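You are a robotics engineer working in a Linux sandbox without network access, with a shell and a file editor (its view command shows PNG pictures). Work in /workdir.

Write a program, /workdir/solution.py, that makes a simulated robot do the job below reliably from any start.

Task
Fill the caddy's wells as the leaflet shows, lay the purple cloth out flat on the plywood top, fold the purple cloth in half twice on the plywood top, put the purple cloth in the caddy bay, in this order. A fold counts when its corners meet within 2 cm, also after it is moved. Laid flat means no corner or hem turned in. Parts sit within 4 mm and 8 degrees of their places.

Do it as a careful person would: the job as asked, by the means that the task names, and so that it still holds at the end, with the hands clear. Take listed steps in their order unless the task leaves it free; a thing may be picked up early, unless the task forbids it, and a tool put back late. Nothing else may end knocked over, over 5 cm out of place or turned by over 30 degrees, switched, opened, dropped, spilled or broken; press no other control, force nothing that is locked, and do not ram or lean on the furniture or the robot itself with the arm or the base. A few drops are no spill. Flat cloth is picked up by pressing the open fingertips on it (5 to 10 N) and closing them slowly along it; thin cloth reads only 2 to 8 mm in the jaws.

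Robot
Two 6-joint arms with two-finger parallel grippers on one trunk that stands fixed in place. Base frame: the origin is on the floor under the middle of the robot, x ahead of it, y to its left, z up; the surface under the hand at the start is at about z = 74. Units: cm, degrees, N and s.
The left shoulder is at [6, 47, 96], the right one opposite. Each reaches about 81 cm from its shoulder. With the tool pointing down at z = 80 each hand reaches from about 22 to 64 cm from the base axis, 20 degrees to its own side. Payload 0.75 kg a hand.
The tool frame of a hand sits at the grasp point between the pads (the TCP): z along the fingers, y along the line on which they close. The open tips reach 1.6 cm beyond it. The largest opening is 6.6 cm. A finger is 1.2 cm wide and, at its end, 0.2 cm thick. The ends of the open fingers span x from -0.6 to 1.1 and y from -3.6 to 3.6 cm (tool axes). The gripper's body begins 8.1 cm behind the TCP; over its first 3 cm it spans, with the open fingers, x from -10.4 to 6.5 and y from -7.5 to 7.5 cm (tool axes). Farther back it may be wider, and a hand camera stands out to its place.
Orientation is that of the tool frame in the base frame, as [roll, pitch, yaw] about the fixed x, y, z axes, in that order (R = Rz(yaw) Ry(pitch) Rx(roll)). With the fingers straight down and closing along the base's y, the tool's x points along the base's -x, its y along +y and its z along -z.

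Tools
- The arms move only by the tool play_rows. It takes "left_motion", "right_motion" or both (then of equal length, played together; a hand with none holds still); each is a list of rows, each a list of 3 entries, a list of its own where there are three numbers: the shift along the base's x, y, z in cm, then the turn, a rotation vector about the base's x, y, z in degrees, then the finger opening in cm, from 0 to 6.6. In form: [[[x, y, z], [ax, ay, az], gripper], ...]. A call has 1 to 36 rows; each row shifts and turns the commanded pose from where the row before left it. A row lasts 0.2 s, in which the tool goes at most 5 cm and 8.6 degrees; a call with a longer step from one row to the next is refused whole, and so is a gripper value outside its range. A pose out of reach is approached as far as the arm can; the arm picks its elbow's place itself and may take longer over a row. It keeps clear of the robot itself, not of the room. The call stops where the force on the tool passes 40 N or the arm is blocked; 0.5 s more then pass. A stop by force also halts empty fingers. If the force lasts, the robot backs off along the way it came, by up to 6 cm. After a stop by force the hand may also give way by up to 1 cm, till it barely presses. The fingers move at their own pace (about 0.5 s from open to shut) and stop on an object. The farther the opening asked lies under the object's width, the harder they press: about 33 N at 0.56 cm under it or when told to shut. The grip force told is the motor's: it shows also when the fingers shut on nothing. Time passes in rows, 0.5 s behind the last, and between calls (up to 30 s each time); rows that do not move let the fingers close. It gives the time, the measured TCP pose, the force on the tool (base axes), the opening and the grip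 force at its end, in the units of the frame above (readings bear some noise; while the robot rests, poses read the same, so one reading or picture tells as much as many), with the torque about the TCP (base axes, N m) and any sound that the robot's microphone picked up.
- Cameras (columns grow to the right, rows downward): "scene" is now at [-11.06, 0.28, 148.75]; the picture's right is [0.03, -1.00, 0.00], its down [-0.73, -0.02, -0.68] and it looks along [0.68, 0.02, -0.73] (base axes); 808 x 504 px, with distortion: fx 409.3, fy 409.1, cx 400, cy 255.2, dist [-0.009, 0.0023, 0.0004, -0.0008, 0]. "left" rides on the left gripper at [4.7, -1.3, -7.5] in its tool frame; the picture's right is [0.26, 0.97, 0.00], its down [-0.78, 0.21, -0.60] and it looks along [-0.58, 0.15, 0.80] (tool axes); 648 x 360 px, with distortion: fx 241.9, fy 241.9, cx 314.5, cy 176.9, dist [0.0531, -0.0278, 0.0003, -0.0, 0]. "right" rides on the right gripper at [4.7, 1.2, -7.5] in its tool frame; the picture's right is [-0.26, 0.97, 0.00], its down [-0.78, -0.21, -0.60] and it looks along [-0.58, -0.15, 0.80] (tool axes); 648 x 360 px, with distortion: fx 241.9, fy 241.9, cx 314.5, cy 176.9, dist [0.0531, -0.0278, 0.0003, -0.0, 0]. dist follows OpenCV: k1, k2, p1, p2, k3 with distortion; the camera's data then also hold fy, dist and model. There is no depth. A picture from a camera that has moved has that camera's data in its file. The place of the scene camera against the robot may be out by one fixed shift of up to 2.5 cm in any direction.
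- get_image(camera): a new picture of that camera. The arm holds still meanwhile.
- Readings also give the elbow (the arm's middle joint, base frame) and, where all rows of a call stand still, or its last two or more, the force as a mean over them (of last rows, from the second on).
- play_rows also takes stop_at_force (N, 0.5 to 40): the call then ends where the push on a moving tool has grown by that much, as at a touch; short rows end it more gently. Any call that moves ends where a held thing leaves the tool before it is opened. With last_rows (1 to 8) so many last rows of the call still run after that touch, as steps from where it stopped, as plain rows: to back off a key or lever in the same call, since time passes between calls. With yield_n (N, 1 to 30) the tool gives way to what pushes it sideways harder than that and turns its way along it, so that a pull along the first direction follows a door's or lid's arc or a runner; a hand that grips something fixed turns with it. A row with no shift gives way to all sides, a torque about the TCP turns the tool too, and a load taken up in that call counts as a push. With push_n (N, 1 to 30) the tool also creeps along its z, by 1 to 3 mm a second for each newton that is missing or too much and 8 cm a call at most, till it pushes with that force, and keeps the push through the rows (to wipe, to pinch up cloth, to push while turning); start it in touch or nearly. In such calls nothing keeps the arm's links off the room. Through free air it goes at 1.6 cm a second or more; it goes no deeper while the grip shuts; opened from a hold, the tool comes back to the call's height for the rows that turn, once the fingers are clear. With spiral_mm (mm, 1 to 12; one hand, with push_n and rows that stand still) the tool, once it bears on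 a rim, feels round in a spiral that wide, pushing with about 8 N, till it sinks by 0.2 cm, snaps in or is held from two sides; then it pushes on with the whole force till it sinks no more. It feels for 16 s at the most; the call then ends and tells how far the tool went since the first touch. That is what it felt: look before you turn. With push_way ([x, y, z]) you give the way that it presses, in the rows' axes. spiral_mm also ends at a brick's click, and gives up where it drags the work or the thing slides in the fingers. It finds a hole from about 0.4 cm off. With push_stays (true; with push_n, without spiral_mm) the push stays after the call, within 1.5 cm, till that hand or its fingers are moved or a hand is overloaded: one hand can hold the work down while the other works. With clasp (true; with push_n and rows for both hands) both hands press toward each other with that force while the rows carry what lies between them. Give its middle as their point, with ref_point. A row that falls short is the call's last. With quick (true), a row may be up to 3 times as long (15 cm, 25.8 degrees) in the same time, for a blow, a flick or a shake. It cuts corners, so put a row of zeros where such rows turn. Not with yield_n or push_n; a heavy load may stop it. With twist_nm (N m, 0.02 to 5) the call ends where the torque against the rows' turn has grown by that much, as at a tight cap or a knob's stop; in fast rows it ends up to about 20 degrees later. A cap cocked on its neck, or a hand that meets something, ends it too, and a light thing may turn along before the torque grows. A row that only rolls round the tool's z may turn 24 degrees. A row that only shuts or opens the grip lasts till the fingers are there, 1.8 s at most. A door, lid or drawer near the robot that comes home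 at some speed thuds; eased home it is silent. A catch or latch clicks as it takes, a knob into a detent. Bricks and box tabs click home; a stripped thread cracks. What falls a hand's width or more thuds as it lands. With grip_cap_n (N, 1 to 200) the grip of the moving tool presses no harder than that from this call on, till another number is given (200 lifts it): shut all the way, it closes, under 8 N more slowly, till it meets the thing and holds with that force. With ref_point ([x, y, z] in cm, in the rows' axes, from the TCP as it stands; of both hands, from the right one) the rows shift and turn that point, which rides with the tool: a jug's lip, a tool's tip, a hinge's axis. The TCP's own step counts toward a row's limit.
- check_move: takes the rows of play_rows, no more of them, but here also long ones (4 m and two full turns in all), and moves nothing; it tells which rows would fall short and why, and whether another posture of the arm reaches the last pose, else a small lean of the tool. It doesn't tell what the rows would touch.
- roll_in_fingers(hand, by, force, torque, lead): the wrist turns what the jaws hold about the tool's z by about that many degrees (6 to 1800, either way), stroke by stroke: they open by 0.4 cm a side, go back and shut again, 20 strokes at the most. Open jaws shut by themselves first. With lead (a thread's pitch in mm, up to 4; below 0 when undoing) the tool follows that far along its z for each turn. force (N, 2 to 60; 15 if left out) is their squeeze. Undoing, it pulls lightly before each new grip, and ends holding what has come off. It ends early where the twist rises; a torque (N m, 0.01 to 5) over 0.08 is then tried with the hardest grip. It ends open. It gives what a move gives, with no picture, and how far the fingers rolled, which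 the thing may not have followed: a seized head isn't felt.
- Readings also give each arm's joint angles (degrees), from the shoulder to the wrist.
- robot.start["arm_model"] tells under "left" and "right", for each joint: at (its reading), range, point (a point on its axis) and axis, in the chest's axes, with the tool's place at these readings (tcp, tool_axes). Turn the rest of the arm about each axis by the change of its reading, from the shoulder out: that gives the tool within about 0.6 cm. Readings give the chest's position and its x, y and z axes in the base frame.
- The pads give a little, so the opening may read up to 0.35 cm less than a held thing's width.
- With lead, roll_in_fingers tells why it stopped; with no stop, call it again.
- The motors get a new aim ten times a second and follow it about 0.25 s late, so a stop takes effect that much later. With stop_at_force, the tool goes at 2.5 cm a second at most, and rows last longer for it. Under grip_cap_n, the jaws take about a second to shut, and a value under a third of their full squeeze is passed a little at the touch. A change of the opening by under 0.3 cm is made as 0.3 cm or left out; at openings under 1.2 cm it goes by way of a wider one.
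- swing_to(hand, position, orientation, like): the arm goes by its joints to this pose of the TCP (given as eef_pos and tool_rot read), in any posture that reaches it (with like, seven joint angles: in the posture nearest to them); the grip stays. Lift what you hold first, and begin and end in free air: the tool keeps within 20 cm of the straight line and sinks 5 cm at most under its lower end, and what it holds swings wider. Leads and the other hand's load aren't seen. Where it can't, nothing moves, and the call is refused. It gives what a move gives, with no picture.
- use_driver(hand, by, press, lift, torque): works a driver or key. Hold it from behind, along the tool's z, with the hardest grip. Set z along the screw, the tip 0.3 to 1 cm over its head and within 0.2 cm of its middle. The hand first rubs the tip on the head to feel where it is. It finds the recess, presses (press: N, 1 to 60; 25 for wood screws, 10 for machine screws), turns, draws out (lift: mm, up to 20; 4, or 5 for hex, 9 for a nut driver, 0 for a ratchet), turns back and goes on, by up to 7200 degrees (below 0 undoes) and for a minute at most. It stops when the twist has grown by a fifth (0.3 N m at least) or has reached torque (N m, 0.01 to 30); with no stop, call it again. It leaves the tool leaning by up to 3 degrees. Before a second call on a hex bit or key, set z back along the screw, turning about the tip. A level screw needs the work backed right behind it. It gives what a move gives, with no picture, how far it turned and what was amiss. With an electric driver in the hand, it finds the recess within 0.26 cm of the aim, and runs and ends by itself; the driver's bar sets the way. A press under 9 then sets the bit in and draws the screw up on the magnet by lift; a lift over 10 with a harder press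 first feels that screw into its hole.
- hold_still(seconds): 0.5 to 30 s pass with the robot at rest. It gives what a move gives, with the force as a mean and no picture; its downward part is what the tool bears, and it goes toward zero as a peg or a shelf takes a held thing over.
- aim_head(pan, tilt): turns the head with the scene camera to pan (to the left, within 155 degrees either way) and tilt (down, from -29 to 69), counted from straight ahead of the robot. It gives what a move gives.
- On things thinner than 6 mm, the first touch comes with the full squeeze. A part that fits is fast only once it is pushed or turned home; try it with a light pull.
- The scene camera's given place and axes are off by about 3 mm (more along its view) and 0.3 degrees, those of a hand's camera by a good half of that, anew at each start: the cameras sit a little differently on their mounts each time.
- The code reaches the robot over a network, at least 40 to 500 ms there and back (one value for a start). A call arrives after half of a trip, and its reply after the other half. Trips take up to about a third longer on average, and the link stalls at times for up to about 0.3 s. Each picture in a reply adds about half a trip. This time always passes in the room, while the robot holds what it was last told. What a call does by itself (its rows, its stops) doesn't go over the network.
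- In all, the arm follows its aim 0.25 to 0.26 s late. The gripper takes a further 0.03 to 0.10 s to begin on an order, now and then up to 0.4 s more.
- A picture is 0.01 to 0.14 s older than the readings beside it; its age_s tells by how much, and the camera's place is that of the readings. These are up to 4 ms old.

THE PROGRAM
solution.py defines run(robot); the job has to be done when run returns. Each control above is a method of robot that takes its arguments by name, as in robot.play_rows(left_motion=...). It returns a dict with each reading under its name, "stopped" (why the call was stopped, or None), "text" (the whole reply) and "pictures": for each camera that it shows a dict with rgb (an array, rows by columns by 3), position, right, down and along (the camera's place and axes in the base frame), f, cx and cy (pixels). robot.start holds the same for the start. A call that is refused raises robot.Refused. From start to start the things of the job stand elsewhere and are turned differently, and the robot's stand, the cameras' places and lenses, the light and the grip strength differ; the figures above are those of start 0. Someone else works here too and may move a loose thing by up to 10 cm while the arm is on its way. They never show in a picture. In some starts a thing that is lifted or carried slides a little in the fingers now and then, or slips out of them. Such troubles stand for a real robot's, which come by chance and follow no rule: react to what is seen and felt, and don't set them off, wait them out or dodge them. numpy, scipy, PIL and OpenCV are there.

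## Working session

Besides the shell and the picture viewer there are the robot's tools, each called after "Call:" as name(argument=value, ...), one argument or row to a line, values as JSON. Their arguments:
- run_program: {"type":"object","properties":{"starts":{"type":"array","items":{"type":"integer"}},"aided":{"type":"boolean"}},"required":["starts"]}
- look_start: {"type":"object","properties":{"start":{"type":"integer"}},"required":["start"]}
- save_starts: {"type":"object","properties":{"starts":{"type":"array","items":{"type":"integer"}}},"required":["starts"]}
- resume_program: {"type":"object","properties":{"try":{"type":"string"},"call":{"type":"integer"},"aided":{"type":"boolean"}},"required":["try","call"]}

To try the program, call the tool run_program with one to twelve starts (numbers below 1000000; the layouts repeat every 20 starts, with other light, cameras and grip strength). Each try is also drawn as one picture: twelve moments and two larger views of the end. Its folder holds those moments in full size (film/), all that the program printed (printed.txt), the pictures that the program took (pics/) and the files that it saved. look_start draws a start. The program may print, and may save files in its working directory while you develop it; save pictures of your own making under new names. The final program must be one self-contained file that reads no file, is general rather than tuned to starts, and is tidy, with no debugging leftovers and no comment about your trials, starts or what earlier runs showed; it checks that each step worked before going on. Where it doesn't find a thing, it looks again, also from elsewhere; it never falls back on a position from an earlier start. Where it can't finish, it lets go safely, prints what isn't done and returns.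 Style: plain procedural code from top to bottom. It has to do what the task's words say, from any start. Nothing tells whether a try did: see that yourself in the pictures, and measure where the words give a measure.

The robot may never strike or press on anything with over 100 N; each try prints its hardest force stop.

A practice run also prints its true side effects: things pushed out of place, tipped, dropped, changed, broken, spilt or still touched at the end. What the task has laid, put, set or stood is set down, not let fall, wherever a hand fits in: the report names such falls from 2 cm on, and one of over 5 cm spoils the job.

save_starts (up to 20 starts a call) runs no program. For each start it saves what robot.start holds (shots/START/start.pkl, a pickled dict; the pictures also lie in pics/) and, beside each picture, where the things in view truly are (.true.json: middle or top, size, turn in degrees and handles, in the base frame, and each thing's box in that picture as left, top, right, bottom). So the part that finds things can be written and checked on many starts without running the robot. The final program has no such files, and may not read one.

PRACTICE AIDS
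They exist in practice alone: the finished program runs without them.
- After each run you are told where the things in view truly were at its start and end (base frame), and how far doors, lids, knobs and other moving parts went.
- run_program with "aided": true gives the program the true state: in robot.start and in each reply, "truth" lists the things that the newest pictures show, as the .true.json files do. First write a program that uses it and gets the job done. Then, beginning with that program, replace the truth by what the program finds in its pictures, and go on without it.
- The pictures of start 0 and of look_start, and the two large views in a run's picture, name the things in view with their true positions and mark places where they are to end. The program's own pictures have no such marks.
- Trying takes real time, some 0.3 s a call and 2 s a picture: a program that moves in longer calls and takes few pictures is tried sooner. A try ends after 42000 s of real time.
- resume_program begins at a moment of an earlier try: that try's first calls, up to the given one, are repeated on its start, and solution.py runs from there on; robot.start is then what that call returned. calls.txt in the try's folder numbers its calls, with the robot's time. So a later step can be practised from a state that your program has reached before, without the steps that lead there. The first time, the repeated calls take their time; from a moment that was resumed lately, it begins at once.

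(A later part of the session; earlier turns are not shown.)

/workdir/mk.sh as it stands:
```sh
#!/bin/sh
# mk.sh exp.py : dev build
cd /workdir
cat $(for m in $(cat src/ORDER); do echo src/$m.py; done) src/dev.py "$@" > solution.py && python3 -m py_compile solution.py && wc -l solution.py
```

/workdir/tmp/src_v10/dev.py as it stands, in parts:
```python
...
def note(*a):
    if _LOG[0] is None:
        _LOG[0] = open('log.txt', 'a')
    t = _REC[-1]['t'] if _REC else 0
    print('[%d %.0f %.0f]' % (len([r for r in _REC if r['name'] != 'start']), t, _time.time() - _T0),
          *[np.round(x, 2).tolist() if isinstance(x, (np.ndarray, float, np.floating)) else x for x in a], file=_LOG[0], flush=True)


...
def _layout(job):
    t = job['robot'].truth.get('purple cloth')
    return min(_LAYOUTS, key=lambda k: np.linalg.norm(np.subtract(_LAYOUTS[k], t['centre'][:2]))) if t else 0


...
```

```bash
cd /workdir && cat src/dev.py
```

```text
# DEV-ONLY
import pickle as _pickle, time as _time
_REC = []
_T0 = _time.time()
_LOG = [None]
DEV_LIMIT = 380


def note(*a):
    if _LOG[0] is None:
        _LOG[0] = open('log.txt', 'a')
    t = _REC[-1]['t'] if _REC else 0
    print('[%d %.0f %.0f]' % (len([r for r in _REC if r['name'] != 'start']), t, _time.time() - _T0),
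          *[np.round(x, 2).tolist() if isinstance(x, (np.ndarray, float, np.floating)) else x for x in a], file=_LOG[0], flush=True)


class _Spy:
    def __init__(self, robot):
        self._r = robot
        self.start = robot.start
        self.Refused = robot.Refused
        self.truth = {}
        self._f = open('rec.pkl', 'wb')
        self._keep('start', {}, robot.start)

    def _keep(self, name, k, r):
        d = {a: b for a, b in r.items() if a != 'pictures'}
        d['pictures'] = {c: {a: b for a, b in p.items() if a != 'rgb'} for c, p in (r.get('pictures') or {}).items()}
        rec = dict(name=name, args=k, reply=d, t=r.get('t', _REC[-1]['t'] if _REC else 0), real=_time.time() - _T0)
        for t in r.get('truth') or []:
            self.truth[t['name']] = t
        _REC.append(rec)
        _pickle.dump(rec, self._f)
        self._f.flush()

    def __getattr__(self, name):
        fn = getattr(self._r, name)

        def call(**k):
            r = fn(**k)
            self._keep(name, k, r)
            return r
        return call


_NAMES = {'tin': 'wax tin', 'blue': 'pocket lube can', 'green': 'tyre sealant bottle', 'red': 'chrome polish bottle', 'teal': 'visor spray bottle', 'orange': 'touch-up paint bottle', 'white': 'spare bulb case'}


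def _shift(job):
    if 'shift' not in job:
        T = job['robot'].truth
        if 'care kit caddy' not in T: return np.zeros(3)
        job['shift'] = job['caddy']['pos'] - at_height(T['care kit caddy']['centre'], 74)
    return job['shift']


def part_error(job, name, pos, rot):
    t = job['robot'].truth.get(_NAMES[name])
    if not t: return None
    return (pos + rot[:, 2] * PARTS[name][-1][2] / 2 - _shift(job) - t['centre']).round(2).tolist(), t['tilt'], round(wrap(heading(rot[:, 0]) - t['yaw'] - 90, part_symmetry(name) or 1e-3))


def well_error(job, name):
    T = job['robot'].truth
    if _NAMES[name] not in T or 'care kit caddy' not in T: return None
    t, c = T[_NAMES[name]], T['care kit caddy']
    local = rot_z(-c['yaw'] - 90) @ (np.array(t['centre']) - c['centre']) - [*WELLS[name][0], PARTS[name][-1][2] / 2 - 1.1]
    return local.round(2).tolist(), t['tilt'], round(wrap(t['yaw'] - c['yaw'], part_symmetry(name) or 1e-3)), 'caddy', c['centre'][:2], c['yaw']


_LAYOUTS = {0: [45.9, 27.6], 1: [45.6, 29.3], 2: [45.5, 37.0], 3: [39.1, 26.7], 4: [45.1, 33.6], 5: [37.9, 32.3], 6: [42.4, 11.0], 7: [36.8, 22.0], 8: [52.5, 27.5], 9: [46.6, 23.2], 10: [47.3, 30.5], 11: [46.6, 36.1], 12: [46.9, 21.9], 13: [53.2, 22.3], 14: [48.6, 28.3], 15: [36.0, 13.9], 16: [48.1, 30.4], 17: [47.9, 20.8], 18: [43.3, 26.2], 19: [51.8, 28.7]}


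def _layout(job):
    t = job['robot'].truth.get('purple cloth')
    return min(_LAYOUTS, key=lambda k: np.linalg.norm(np.subtract(_LAYOUTS[k], t['centre'][:2]))) if t else 0


def _corners(job):
    t = job['robot'].truth.get('purple cloth')
    return None if not t else np.array(t['own_corners']) + _shift(job)


def _see(job, share, span, idle):
    c = _corners(job)
    if c is None: return note('SEE', share, span, idle)
    t = job['robot'].truth['purple cloth']
    note('SEE', share, span, idle, 'open', t['lies_open'], 'top', t['top_z'], c.round(1), 'sides', np.linalg.norm(c - np.roll(c, 1, 0), axis=1).round(1))


def _spots(job, spots):
    c = _corners(job)
    if c is None: return
    for h, s in spots.items():
        d = np.linalg.norm(c[:, :2] - s, axis=1)
        note('SPOT', h, s, 'to corners', d.round(2))


def _gaps(job, tag):
    c = _corners(job)
    if c is None: return
    note('GAPS', tag, [round(float(np.linalg.norm(c[i] - c[j])), 1) for i, j in ((0, 1), (2, 3), (0, 3), (1, 2), (0, 2), (1, 3))], c.round(1), 'top', job['robot'].truth['purple cloth']['top_z'])


def _peek(job, tag, hands=()):
    for h in hands: hand_look(job, h)
    scene_look(job)
    _gaps(job, tag)
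    note('PEEK', tag, [(h, fingertips(job, h).round(1).tolist(), job[h]['opening']) for h in HANDS])


def _closeups(job, hand, xy, yaw, tag):
    rot = pinch_rot(job, hand, xy, yaw, range(0, 360, 15))[1]
    close_outline(job, hand, xy, 22, rot)
    _gaps(job, tag)


def _flaps(job, tag, hands, yaw, look=False):
    if look:
        for h in hands: hand_look(job, h)
        scene_look(job)
    c = _corners(job)
    if c is None: return
    for h in hands:
        tip = fingertips(job, h)
        local = np.c_[turned(c[:, :2] - tip[:2], -yaw), c[:, 2] - 74.1]
        near = np.argsort(np.linalg.norm(local[:, :2], axis=1))[:2] if len(hands) > 1 else range(4)
        note('FLAPS', tag, h, 'tip', tip.round(1), 'hold', job[h]['opening'], ' '.join('%s%s' % ('ABCD'[k], local[k].round(1).tolist()) for k in sorted(near)), 'top', job['robot'].truth['purple cloth']['top_z'])
```

```bash
cd /workdir && cat > exp_k6.py <<'EOF'


DEV_LIMIT = 950


def _variant(job):
    note('LAYOUT', _layout(job))
    return dict(skip=False)
EOF
sed 's/skip=False/skip=True/' exp_k6.py > tmp/exp_k6s.py; ./mk.sh tmp/exp_k6s.py && cat fake4.py && (time python3 fake4.py 4) 2>&1 | tail -20; tail -30 /tmp/log.txt | cut -c1-200
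```

```text
2927 solution.py
# dry run of the cloth steps with a drawn cloth: fake4.py LAYOUT
import sys,os,numpy as np,lib0,cv2
src=open('/workdir/solution.py').read();G={};exec(compile(src,'solution.py','exec'),G)
S,T=lib0.load(int(sys.argv[1]));os.chdir('/tmp')
A=np.array
st={'poly':A([[38,20],[55,24],[50,38],[40,36.]]),'n':0}
class Fake:
    class Refused(Exception): pass
    def __init__(s):
        s.start=dict(S,truth=list(T.values()))
        s.pose={h:G['reading'](s.start,h) for h in ('left','right')};s.cmd=dict(s.pose);s.g={'left':6.6,'right':6.6};s.t=0;s.first=True
        s.mount={}
        for h in s.pose:
            c=G['camera_of'](S['pictures'][h]);p,r=s.pose[h];s.mount[h]=(r.T@(c['pos']-p),c['axes']@r)
    def rep(s):
        d=dict(t=s.t,stopped=None,text='',pictures={},truth=list(T.values()))
        for h,(p,r) in s.pose.items():
            d.update({h+'_eef_pos':list(p),h+'_tool_rot':list(G['Rotation'].from_matrix(r).as_euler('xyz',degrees=True)),h+'_opening':max(.2,s.g[h]),h+'_contact_force':[0,0,0],h+'_gripper_force':0})
        return d
    def play_rows(s,**k):
        n=0
        for h in s.pose:
            rows=k.get(h+'_motion',[]);assert len(rows)<=36;n=max(n,len(rows))
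            for a,b,g in rows:
                assert np.linalg.norm(a)<=5 and np.linalg.norm(b)<=8.6 and 0<=g<=6.6,(a,b,g)
                s.cmd[h]=(s.cmd[h][0]+a,G['rot_vec'](b)@s.cmd[h][1]);s.g[h]=g
                qc=G['inverse'](h,*s.cmd[h]);q=G['inverse'](h,*s.pose[h]);one=np.ones(6)
                s.pose[h]=G['forward'](h,np.clip(q,qc-G['joint_lead'](qc,one),qc-G['joint_lead'](qc,-one)))
                st.setdefault('track',[]).append((h,s.pose[h],g))
        s.t+=.2*n+.6
        return s.rep()
    def aim_head(s,**k): return s.rep()
    def hold_still(s,**k): return s.rep()
    def get_image(s,camera):
        p=dict(S['pictures'][camera])
        if s.first: s.first=False
        else:
            if camera!='scene':
                pos,rot=s.pose[camera];m=s.mount[camera];ax=m[1]@rot.T
                p.update(position=pos+rot@m[0],right=ax[0],down=ax[1],along=ax[2])
            cam=G['camera_of'](p);im=np.full(p['rgb'].shape,(200,170,125),np.uint8);im[:30]=120
            P=st['poly'];P=np.vstack([np.linspace(a,b,20) for a,b in zip(P,np.roll(P,-1,0))])
            if camera=='scene': cam=G['moved'](cam,st['job']['scene_error'])
            cv2.fillPoly(im,[(G['project'](cam,np.c_[P,np.full(len(P),74.2)])*8).astype(np.int32)],(120,70,150),cv2.LINE_AA,3);p['rgb']=im
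        return dict(s.rep(),pictures={camera:p})
def after(name,fn):
    f=G[name]
    def g(job,*a):
        st['job']=job;t0=job['time'];r=f(job,*a);fn(job,r,*a);print(name,round(job['time']-t0,1),r if name!='find_caddy' else '');return r
    G[name]=g
box=G['box_corners']
G['calibrate']=lambda job,h:True
after('find_caddy',lambda *a:0)
G['track_caddy']=lambda *a:True
after('folding_place',lambda job,r:st.update(goal=r))
after('hang_and_lay',lambda job,*a:st.update(poly=A([[26,45],[54,33],[66,45],[54,57.]])))
def slid(job,r,start,end,*more):
    if more: st['poly']=st['poly']+end-start; return
    st['n']+=1;n=st['n']
    cutbox=lambda m,y,c:m+G['turned'](A([[15,15-c],[15-c,15],[-15,15],[-15,-15],[15,-15]]),y)
    if n<=3: st['poly']=cutbox(A([45,40]),20,2.3)
    elif n<=4: st['poly']=box(A([45,40]),20,(27,30))
    elif n<=7: st['poly']=box(A([45,40]),20,(27,30))
    elif n<=8: st['poly']=box(A([47,G['left_edge'](job,47)-19]),100,(27,30))
    elif n<=9: st['poly']=cutbox(A([45,40]),20,2.3)
    elif n<=11: st['poly']=cutbox(A([45,40]),20,2.3)
    elif n<=12: st['poly']=box(A([45,40]),20,(30,30))
    else: st['poly']=box(st['goal'][0]+[.5,.4],2,(30,30))
after('comb_corner',lambda *a:0)
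after('slide',slid)
after('fold_once',lambda job,*a:st.update(poly=box(A([max(29.5,G['near_edge'](job)+1)+7,st['goal'][0][1]+1]),1,(14.8,29.7))))
after('fold_again',lambda job,r,*a:st.update(poly=box(r[0]+[.2,.2],1,(14.8,14.8))))
after('shove',lambda job,r,start,yaw,swing,end,back=0:st.update(poly=G['turned'](st['poly']-start,swing*.88+.7)+end+[.1,-.1]))
after('put_in_bay',lambda job,*a:st.update(poly=box(G['bay_middle'](job)+[0,1.5],1,(14.8,14.8))))
if os.path.exists('log.txt'): os.remove('log.txt')
G['run'](Fake())
job=st['job'];worst={}
for h,(p,r),g in st['track']:
    P=p+G['hand_points'](round(g,1))@r.T
    for k,v in (('things',G['clearance'](job,P).min()),('caddy',G['caddy_distance'](job,P).min()),('margin',G['joint_margin'](G['inverse'](h,p,r)))):
        if v<worst.get((h,k),(99,))[0]: worst[h,k]=(round(float(v),1),p.round(0).tolist())
print(worst)
           ~~~~~~~~~~^^^^^
  File "solution.py", line 1796, in fill_wells
    survey(job)
    ~~~~~~^^^^^
  File "solution.py", line 1474, in survey
    search_parts(job, cams, [name for name in PARTS if name not in job["seated"]])
    ~~~~~~~~~~~~^^^^^^^^^^^^^^^^^^^^^^^^^^^^^^^^^^^^^^^^^^^^^^^^^^^^^^^^^^^^^^^^^^
  File "solution.py", line 977, in search_parts
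    views = [search_view(job, cam) for cam in cams]
             ~~~~~~~~~~~^^^^^^^^^^
  File "solution.py", line 847, in search_view
    classes = colour_classes(cam)
  File "solution.py", line 363, in colour_classes
    cast, level = cam["light"]
    ^^^^^^^^^^^
TypeError: cannot unpack non-iterable NoneType object

real	0m0.876s
user	0m0.798s
sys	0m0.113s
[0 0 0] LAYOUT 4
[3 3 0] caddy [45.78, -5.7, 74.0] -0.31 386 0.99
```

```bash
cd /workdir && cat src/touch.py src/fold.py
```

```text
# ------------------------------------------------------ touching the cloth

THINNEST_HOLD, NEAREST_X, SHOVE_OPENING = 0.08, 27.0, 4.0
DOWNWARD = [0, 0, -1]


def fingertips(job, hand):
    pos, rot = tool_pose(job, hand)
    return pos + rot @ TIP


def holds_cloth(job, hands):
    return all(job[hand]["opening"] > THINNEST_HOLD for hand in hands)


def tip_pose(job, xy, height, rot):
    """The pose with the fingertips' lower edge at this height over the top."""
    return at_height(xy, job["table"] + height + 0.5 * abs(rot[2, 0])) - rot @ TIP, rot


def reaching_pose(job, hand, xy, height, rot):
    """The same, with the tool leaning to or from the shoulder as far as the arm's reach demands."""
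    axis = np.cross(at_height(unit(xy - SHOULDER[hand][:2]), 0), UP)
    best = (-np.inf,)
    for lean in sorted(range(-30, 88, 3), key=abs):
        pose = tip_pose(job, xy, height, rot_vec(axis * lean) @ rot)
        best = max(best, (joint_margin(joints_at(job, hand, *pose)), pose), key=lambda choice: choice[0])
        if best[0] > 1:
            break
    return best[1]


def awkwardness(job, hand, pose, opening):
    """Grows as a pose on the top gets near the joints' bounds, or the hand near anything but the cloth."""
    q = joints_at(job, hand, *pose)
    if joint_margin(q) < -2:
        return 200 - joint_margin(q)
    points = pose[0] + hand_points(opening) @ pose[1].T
    body = points[-len(BODY_POINTS):]
    room = min(clearance(job, points).min(), caddy_distance(job, points).min(),
               np.maximum(body[:, 2] - job["table"], -inside_top(job, body)).min() - 1)
    return (0.03 * abs(q[5]) + 15 * max(0, 0.5 - joint_margin(q)) + 60 * max(0, 0.8 - room)
            + 4 * max(0, PLATFORM[1][0] - points[:, 0].min()))


def pinch_rot(job, hand, xy, azimuth, swings=(0,)):
    """The cost and the orientation of the best pinch at xy; it raises a ridge along azimuth, or one of the swings from it."""
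    best = (np.inf,)
    for cost, swing, tilt in sorted((0.6 * abs(wrap(swing, 180)) + 0.5 * abs(tilt), swing, tilt)
                                    for swing in swings for tilt in range(-32, 41, 4)):
        if cost < best[0]:
            rot = tool_rot(azimuth + swing, tilt)
            best = min(best, (cost + awkwardness(job, hand, tip_pose(job, xy, 0, rot), FULL_OPEN), rot), key=lambda choice: choice[0])
    return best


def touch_down(job, poses, opening, tolerance):
    """Lower the open fingertips to just over these poses, again and again until they are true along their line of closing."""
    move_together(job, {hand: [raised(backed(pose, 2), 3)] for hand, pose in poses.items()}, dict.fromkeys(poses, opening), rest=1)
    aims = dict(poses)
    for _ in range(4):
        move_together(job, {hand: [raised(pose, 2), raised(pose, 0.6)] for hand, pose in aims.items()}, step=1.5, rest=2)
        misses = {hand: tool_pose(job, hand)[0] - pose[0] for hand, pose in poses.items()}
        note("touch", [miss.round(2).tolist() for miss in misses.values()])
        if all(abs(misses[hand] @ pose[1][:, 1]) < tolerance and np.linalg.norm(misses[hand][:2]) < 4 * tolerance for hand, pose in poses.items()):
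            break
        aims = {hand: (pos - 0.8 * misses[hand] * [1, 1, 0], rot) for hand, (pos, rot) in aims.items()}


def stroke(job, hands, force, goal, drift=(0, 0)):
    """Press the fingertips on the cloth and open or close them slowly along it, while the hand goes on by drift."""
    opening = job[hands[0]]["grip"]
    grips = np.linspace(opening, goal, 2 + int(abs(opening - goal)))[1:]
    rows = [(at_height(drift, 0) / len(grips), np.zeros(3), grip) for grip in grips]
    play_together(job, dict.fromkeys(hands, still_rows(opening, 1 + force // 2) + rows + still_rows(goal, 1)),
                  push_n=force, push_way=DOWNWARD, grip_cap_n=200)


def lift_off(job, poses):
    """A press leaves the hands told to be deeper than they are: raise them to these poses till that has run out."""
    for _ in range(4):
        move_together(job, {hand: [pose] for hand, pose in poses.items()}, step=2.5, rest=2)
        low = max(pose[0][2] - tool_pose(job, hand)[0][2] for hand, pose in poses.items())
        note("lifted", [(tool_pose(job, hand)[0] - pose[0]).round(1).tolist() for hand, pose in poses.items()])
        resync(job, poses)
        if low < 0.7:
            break


def gather(job, hands, force):
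    """Pinch up the cloth between the open fingertips. Gives whether they hold it."""
    stroke(job, hands, force, 0.0)
    if any(job[hand]["opening"] > 1.5 for hand in hands):
        play_together(job, dict.fromkeys(hands, still_rows(0, 2)))
    note("gathered", [(fingertips(job, h).round(2).tolist(), job[h]["opening"], job[h]["force"].tolist()) for h in hands])
    return holds_cloth(job, hands)


def carry(job, paths, **options):
    """Move hands that hold the cloth, going on where only a part of it has slid out. Gives whether they still hold it."""
    for _ in range(4):
        if not move_together(job, paths, **options) or not holds_cloth(job, paths):
            break
        hand = next(iter(paths))
        places = np.array([pos for pos, _ in paths[hand]])
        far = np.linalg.norm(places - tool_pose(job, hand)[0], axis=1)
        near = int(np.argmin(far))
        passed = near + 1 < len(far) and far[near + 1] < np.linalg.norm(places[near + 1] - places[near])
        paths = {hand: path[near + passed:] for hand, path in paths.items()}
    note("carried", [(fingertips(job, h).round(1).tolist(), job[h]["opening"]) for h in paths])
    return holds_cloth(job, paths)


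def let_go(job, hands, way, opening):
    """Open the fingers a little and draw them off the cloth, upward and along way."""
    play_together(job, {hand: still_rows(opening, 2) for hand in hands})
    poses = {hand: aimed_pose(job, hand) for hand in hands}
    paths = {hand: [reaching_pose(job, hand, (pos + rot @ TIP)[:2] + way * far, (pos + rot @ TIP)[2] - job["table"] + high, rot)
                    for far, high in ((0.5, 2.2), (1.5, 5), (1.5, 10))] for hand, (pos, rot) in poses.items()}
    if move_together(job, paths, step=2.5):
        move_together(job, {hand: path[-1:] for hand, path in paths.items()}, step=2.5)


def slide(job, start, end, hand="left", height=0.1):
    """Press a hand's shut fingers on the cloth at start, where it is this high, and draw it along to end."""
    places = np.linspace(start, end, 4)
    paths = [[reaching_pose(job, hand, xy, height, tool_rot(azimuth)) for xy in places] for azimuth in range(-120, 121, 30)]
    path = min(paths, key=lambda poses: sum(awkwardness(job, hand, pose, 0) for pose in poses))
    cross_to(job, hand, reaching_pose(job, hand, start, height + 7, path[0][1]), 0)
    move(job, hand, [raised(path[0], 2.5), path[0]], step=2.5)
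    move(job, hand, [path[0]] * 2 + path, step=2.8, rest=1, push_n=6, push_way=DOWNWARD)
    note("slid", fingertips(job, hand) - at_height(end, job["table"]))
    pos, rot = aimed_pose(job, hand)
    move(job, hand, [reaching_pose(job, hand, (pos + rot @ TIP)[:2], height + higher, rot) for higher in (3, 9)])


def shove(job, start, yaw, swing, end, back=0.0):
    """Press the left hand's open fingertips on the cloth at start, turn it by swing and push it to end, and then back by so much."""
    azimuths = [yaw + 90 + flip + np.linspace(0, swing, 2 + int(abs(swing) / 40)) for flip in (0, -180)]
    paths = [[tip_pose(job, start, 0.3, tool_rot(azimuth)) for azimuth in turn] + [tip_pose(job, end, 0.3, tool_rot(turn[-1]))]
             for turn in azimuths]
    path = min(paths, key=lambda poses: sum(awkwardness(job, "left", pose, SHOVE_OPENING) for pose in poses))
    pressing = {"step": 2.2, "turn": 8.3, "rest": 2, "push_n": 12, "push_way": DOWNWARD}
    cross_to(job, "left", raised(path[0], 6), SHOVE_OPENING)
    move(job, "left", [raised(path[0], 2.5), path[0]], step=2.5, rest=1)
    goal = fingertips(job, "left")[:2] + end - start
    move(job, "left", [path[0]] * 3 + path, **pressing)
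    short = at_height(goal - fingertips(job, "left")[:2], 0)
    if abs(short[1]) > 0.2:
        pos, rot = aimed_pose(job, "left")
        move(job, "left", [(pos + short, rot)], **pressing)
    note("shoved", short, goal - fingertips(job, "left")[:2], vec_rot(tool_pose(job, "left")[1] @ path[-1][1].T))
    if back:
        _flaps(job, "over", ["left"], 0, True)  # DEV
        pos, rot = aimed_pose(job, "left")
        move(job, "left", [(pos - [0, back, 0], rot)], **pressing)
    pose = aimed_pose(job, "left")
    move(job, "left", [raised(pose, 3), raised(pose, 9)], rest=2)
    resync(job, ["left"])


# --------------------------------------------------------- folding the cloth

# A cloth pinched on its line of symmetry hangs folded in half, and stays so when it is drawn out along the top.
HALF = CLOTH_SIDE / 2
SIDES = {"left": 1, "right": -1}
# The way of the fingertips in such a lay: how far short of its end, and how high.
LAYING = ((23.5, 16.6), (22.5, 14.3), (13, 11.6), (8, 7.6), (3.2, 3.5), (1.2, 1.9), (0, 0.9))
# A narrow pinch raises a single sharp ridge. A pressing hand tips forward, so the pinch is set a little beyond the middle.
PINCH_OPENING, PINCH_LEAD = 4.1, {"left": 0.25, "right": 0.35}


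def hem_pinches(job, middle, yaw):
    """For each hand the cost and the orientation of a pinch at the middle of the hem on its side."""
    return {hand: pinch_rot(job, hand, middle + direction(yaw + 90) * side * (HALF - 1.5), yaw + 90, (0, -8, 8, -16))
            for hand, side in SIDES.items()}


def place_cost(job, middle, yaw):
    corners = np.c_[box_corners(middle, yaw, (CLOTH_SIDE, CLOTH_SIDE)), [job["table"]] * 4]
    hem = np.linspace(corners[2], corners[3], 12)
    return (sum(cost for cost, _ in hem_pinches(job, middle, yaw).values()) + 0.3 * abs(yaw)
            + 3 * max(0, near_edge(job) - corners[:, 0].min()) ** 2 + 0.5 * max(0, job["top"][:, 0].min() + 1 - corners[:, 0].min())
            + 20 * max(0, 1 - caddy_distance(job, hem).min()))


def folding_place(job):
    """The middle and yaw at which the flat cloth is best reached by both hands, with a little room for error, and its cost."""
    first = np.array([near_edge(job) - 1, caddy_point(job["caddy"], 0, CADDY_HALF[1], 0)[1]]) + HALF
    costs = {(x, y): place_cost(job, first + (x, y), 0) for x in range(-1, 11) for y in range(1, 8)}
    spots = [(np.mean([costs[x + dx, y + dy] for dx in (-1, 0, 1) for dy in (-1, 0, 1)]), x, y) for x in range(10) for y in range(2, 7)]
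    _, x, y = min(spots)
    return first + (x, y), 0.0, costs[x, y]


def edge_along(points, axis, expected, across, span):
    """Where on an axis an edge lies, read within span of a place across it, from the points nearest to that; nan if it isn't seen."""
    off = np.abs(points[:, 1 - axis] - across)
    near = np.flatnonzero((np.abs(points[:, axis] - expected) < 2.0) & (off < span))
    return np.median(points[near[np.argsort(off[near])[:32]], axis]) if len(near) >= 8 else np.nan


def hem_middle(job, hand, middle, yaw, rot):
    """The place for this hand's pinch, between the near and the far hem as its own camera sees them; None if it doesn't."""
    side = SIDES[hand]
    outline, seen, _ = close_outline(job, hand, middle + direction(yaw + 90) * (1.5 + side * 11.5), 28, rot)
    points = turned(outline[seen] - middle, -yaw)
    near, far = (edge_along(points, 0, end * (HALF - 0.3), side * 12, 16) for end in (-1, 1))
    hems = np.array([edge_along(points, 1, side * HALF, end * 6, 6) for end in (-1, 1)])
    note("hem", hand, near, far, hems, "width", far - near)
    if not (np.isfinite(far - near) and np.isfinite(hems).any()):
        return None
    return middle + turned([(near + far) / 2 + PINCH_LEAD[hand], np.nanmean(hems) - side * (1.2 + 1.2 * abs(rot[2, 0]))], yaw)


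def pinch_hems(job, middle, yaw, rots):
    """Pinch the middles of the left and the right hem. Gives the two places, or None."""
    spots = {hand: hem_middle(job, hand, middle, yaw, rots[hand]) for hand in ("right", "left")}
    if any(spot is None for spot in spots.values()):
        return None
    _spots(job, spots)  # DEV
    empty, places = list(HANDS), {}
    for force in (10, 16):
        touch_down(job, {hand: tip_pose(job, spots[hand], 0, rots[hand]) for hand in empty}, PINCH_OPENING, 0.12)
        gather(job, empty, force)
        _flaps(job, "gathered 1", HANDS, yaw)  # DEV
        places |= {hand: (spots[hand] + fingertips(job, hand)[:2]) / 2 for hand in empty}
        lift_off(job, {hand: tip_pose(job, places[hand], 1.5, rots[hand]) for hand in empty})
        _flaps(job, "tent 1", HANDS, yaw)  # DEV
        empty = [hand for hand in HANDS if not holds_cloth(job, [hand])]
        if not empty:
            return places
    let_go(job, HANDS, np.zeros(2), FULL_OPEN)
    return None


def fold_once(job, middle, yaw):
    """Fold the flat cloth in half with both hands. Gives whether they held it to the end."""
    rots = {hand: rot for hand, (_, rot) in hem_pinches(job, middle, yaw).items()}
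    spots = pinch_hems(job, middle, yaw, rots)
    held = spots is not None
    if held:
        line = spots["left"] - spots["right"]
        centre, half = (spots["left"] + spots["right"]) / 2, np.linalg.norm(line) / 2 + 0.15
        end = np.array([max(NEAREST_X + 1.5 + abs(rots["right"][2, 0]), near_edge(job) + 1.5), centre[1] + 1])
        stops = [(centre, heading(line), LAYING[0][1])] + [(end + [short, 0], 90, height) for short, height in LAYING]
        paths = {hand: [reaching_pose(job, hand, xy + side * half * direction(along), height, rot_z(along - heading(line)) @ rots[hand])
                        for xy, along, height in stops] for hand, side in SIDES.items()}
        held = carry(job, {hand: path[:3] for hand, path in paths.items()}, step=2.8, rest=1)
        _flaps(job, "hang 1", HANDS, 0)  # DEV
        held = held and carry(job, {hand: path[3:] for hand, path in paths.items()}, step=2.2, rest=1)
        _flaps(job, "laid 1", HANDS, 0)  # DEV
        let_go(job, HANDS, 0.8 * direction(180), 2.0)
    park(job, "right")
    return held
```

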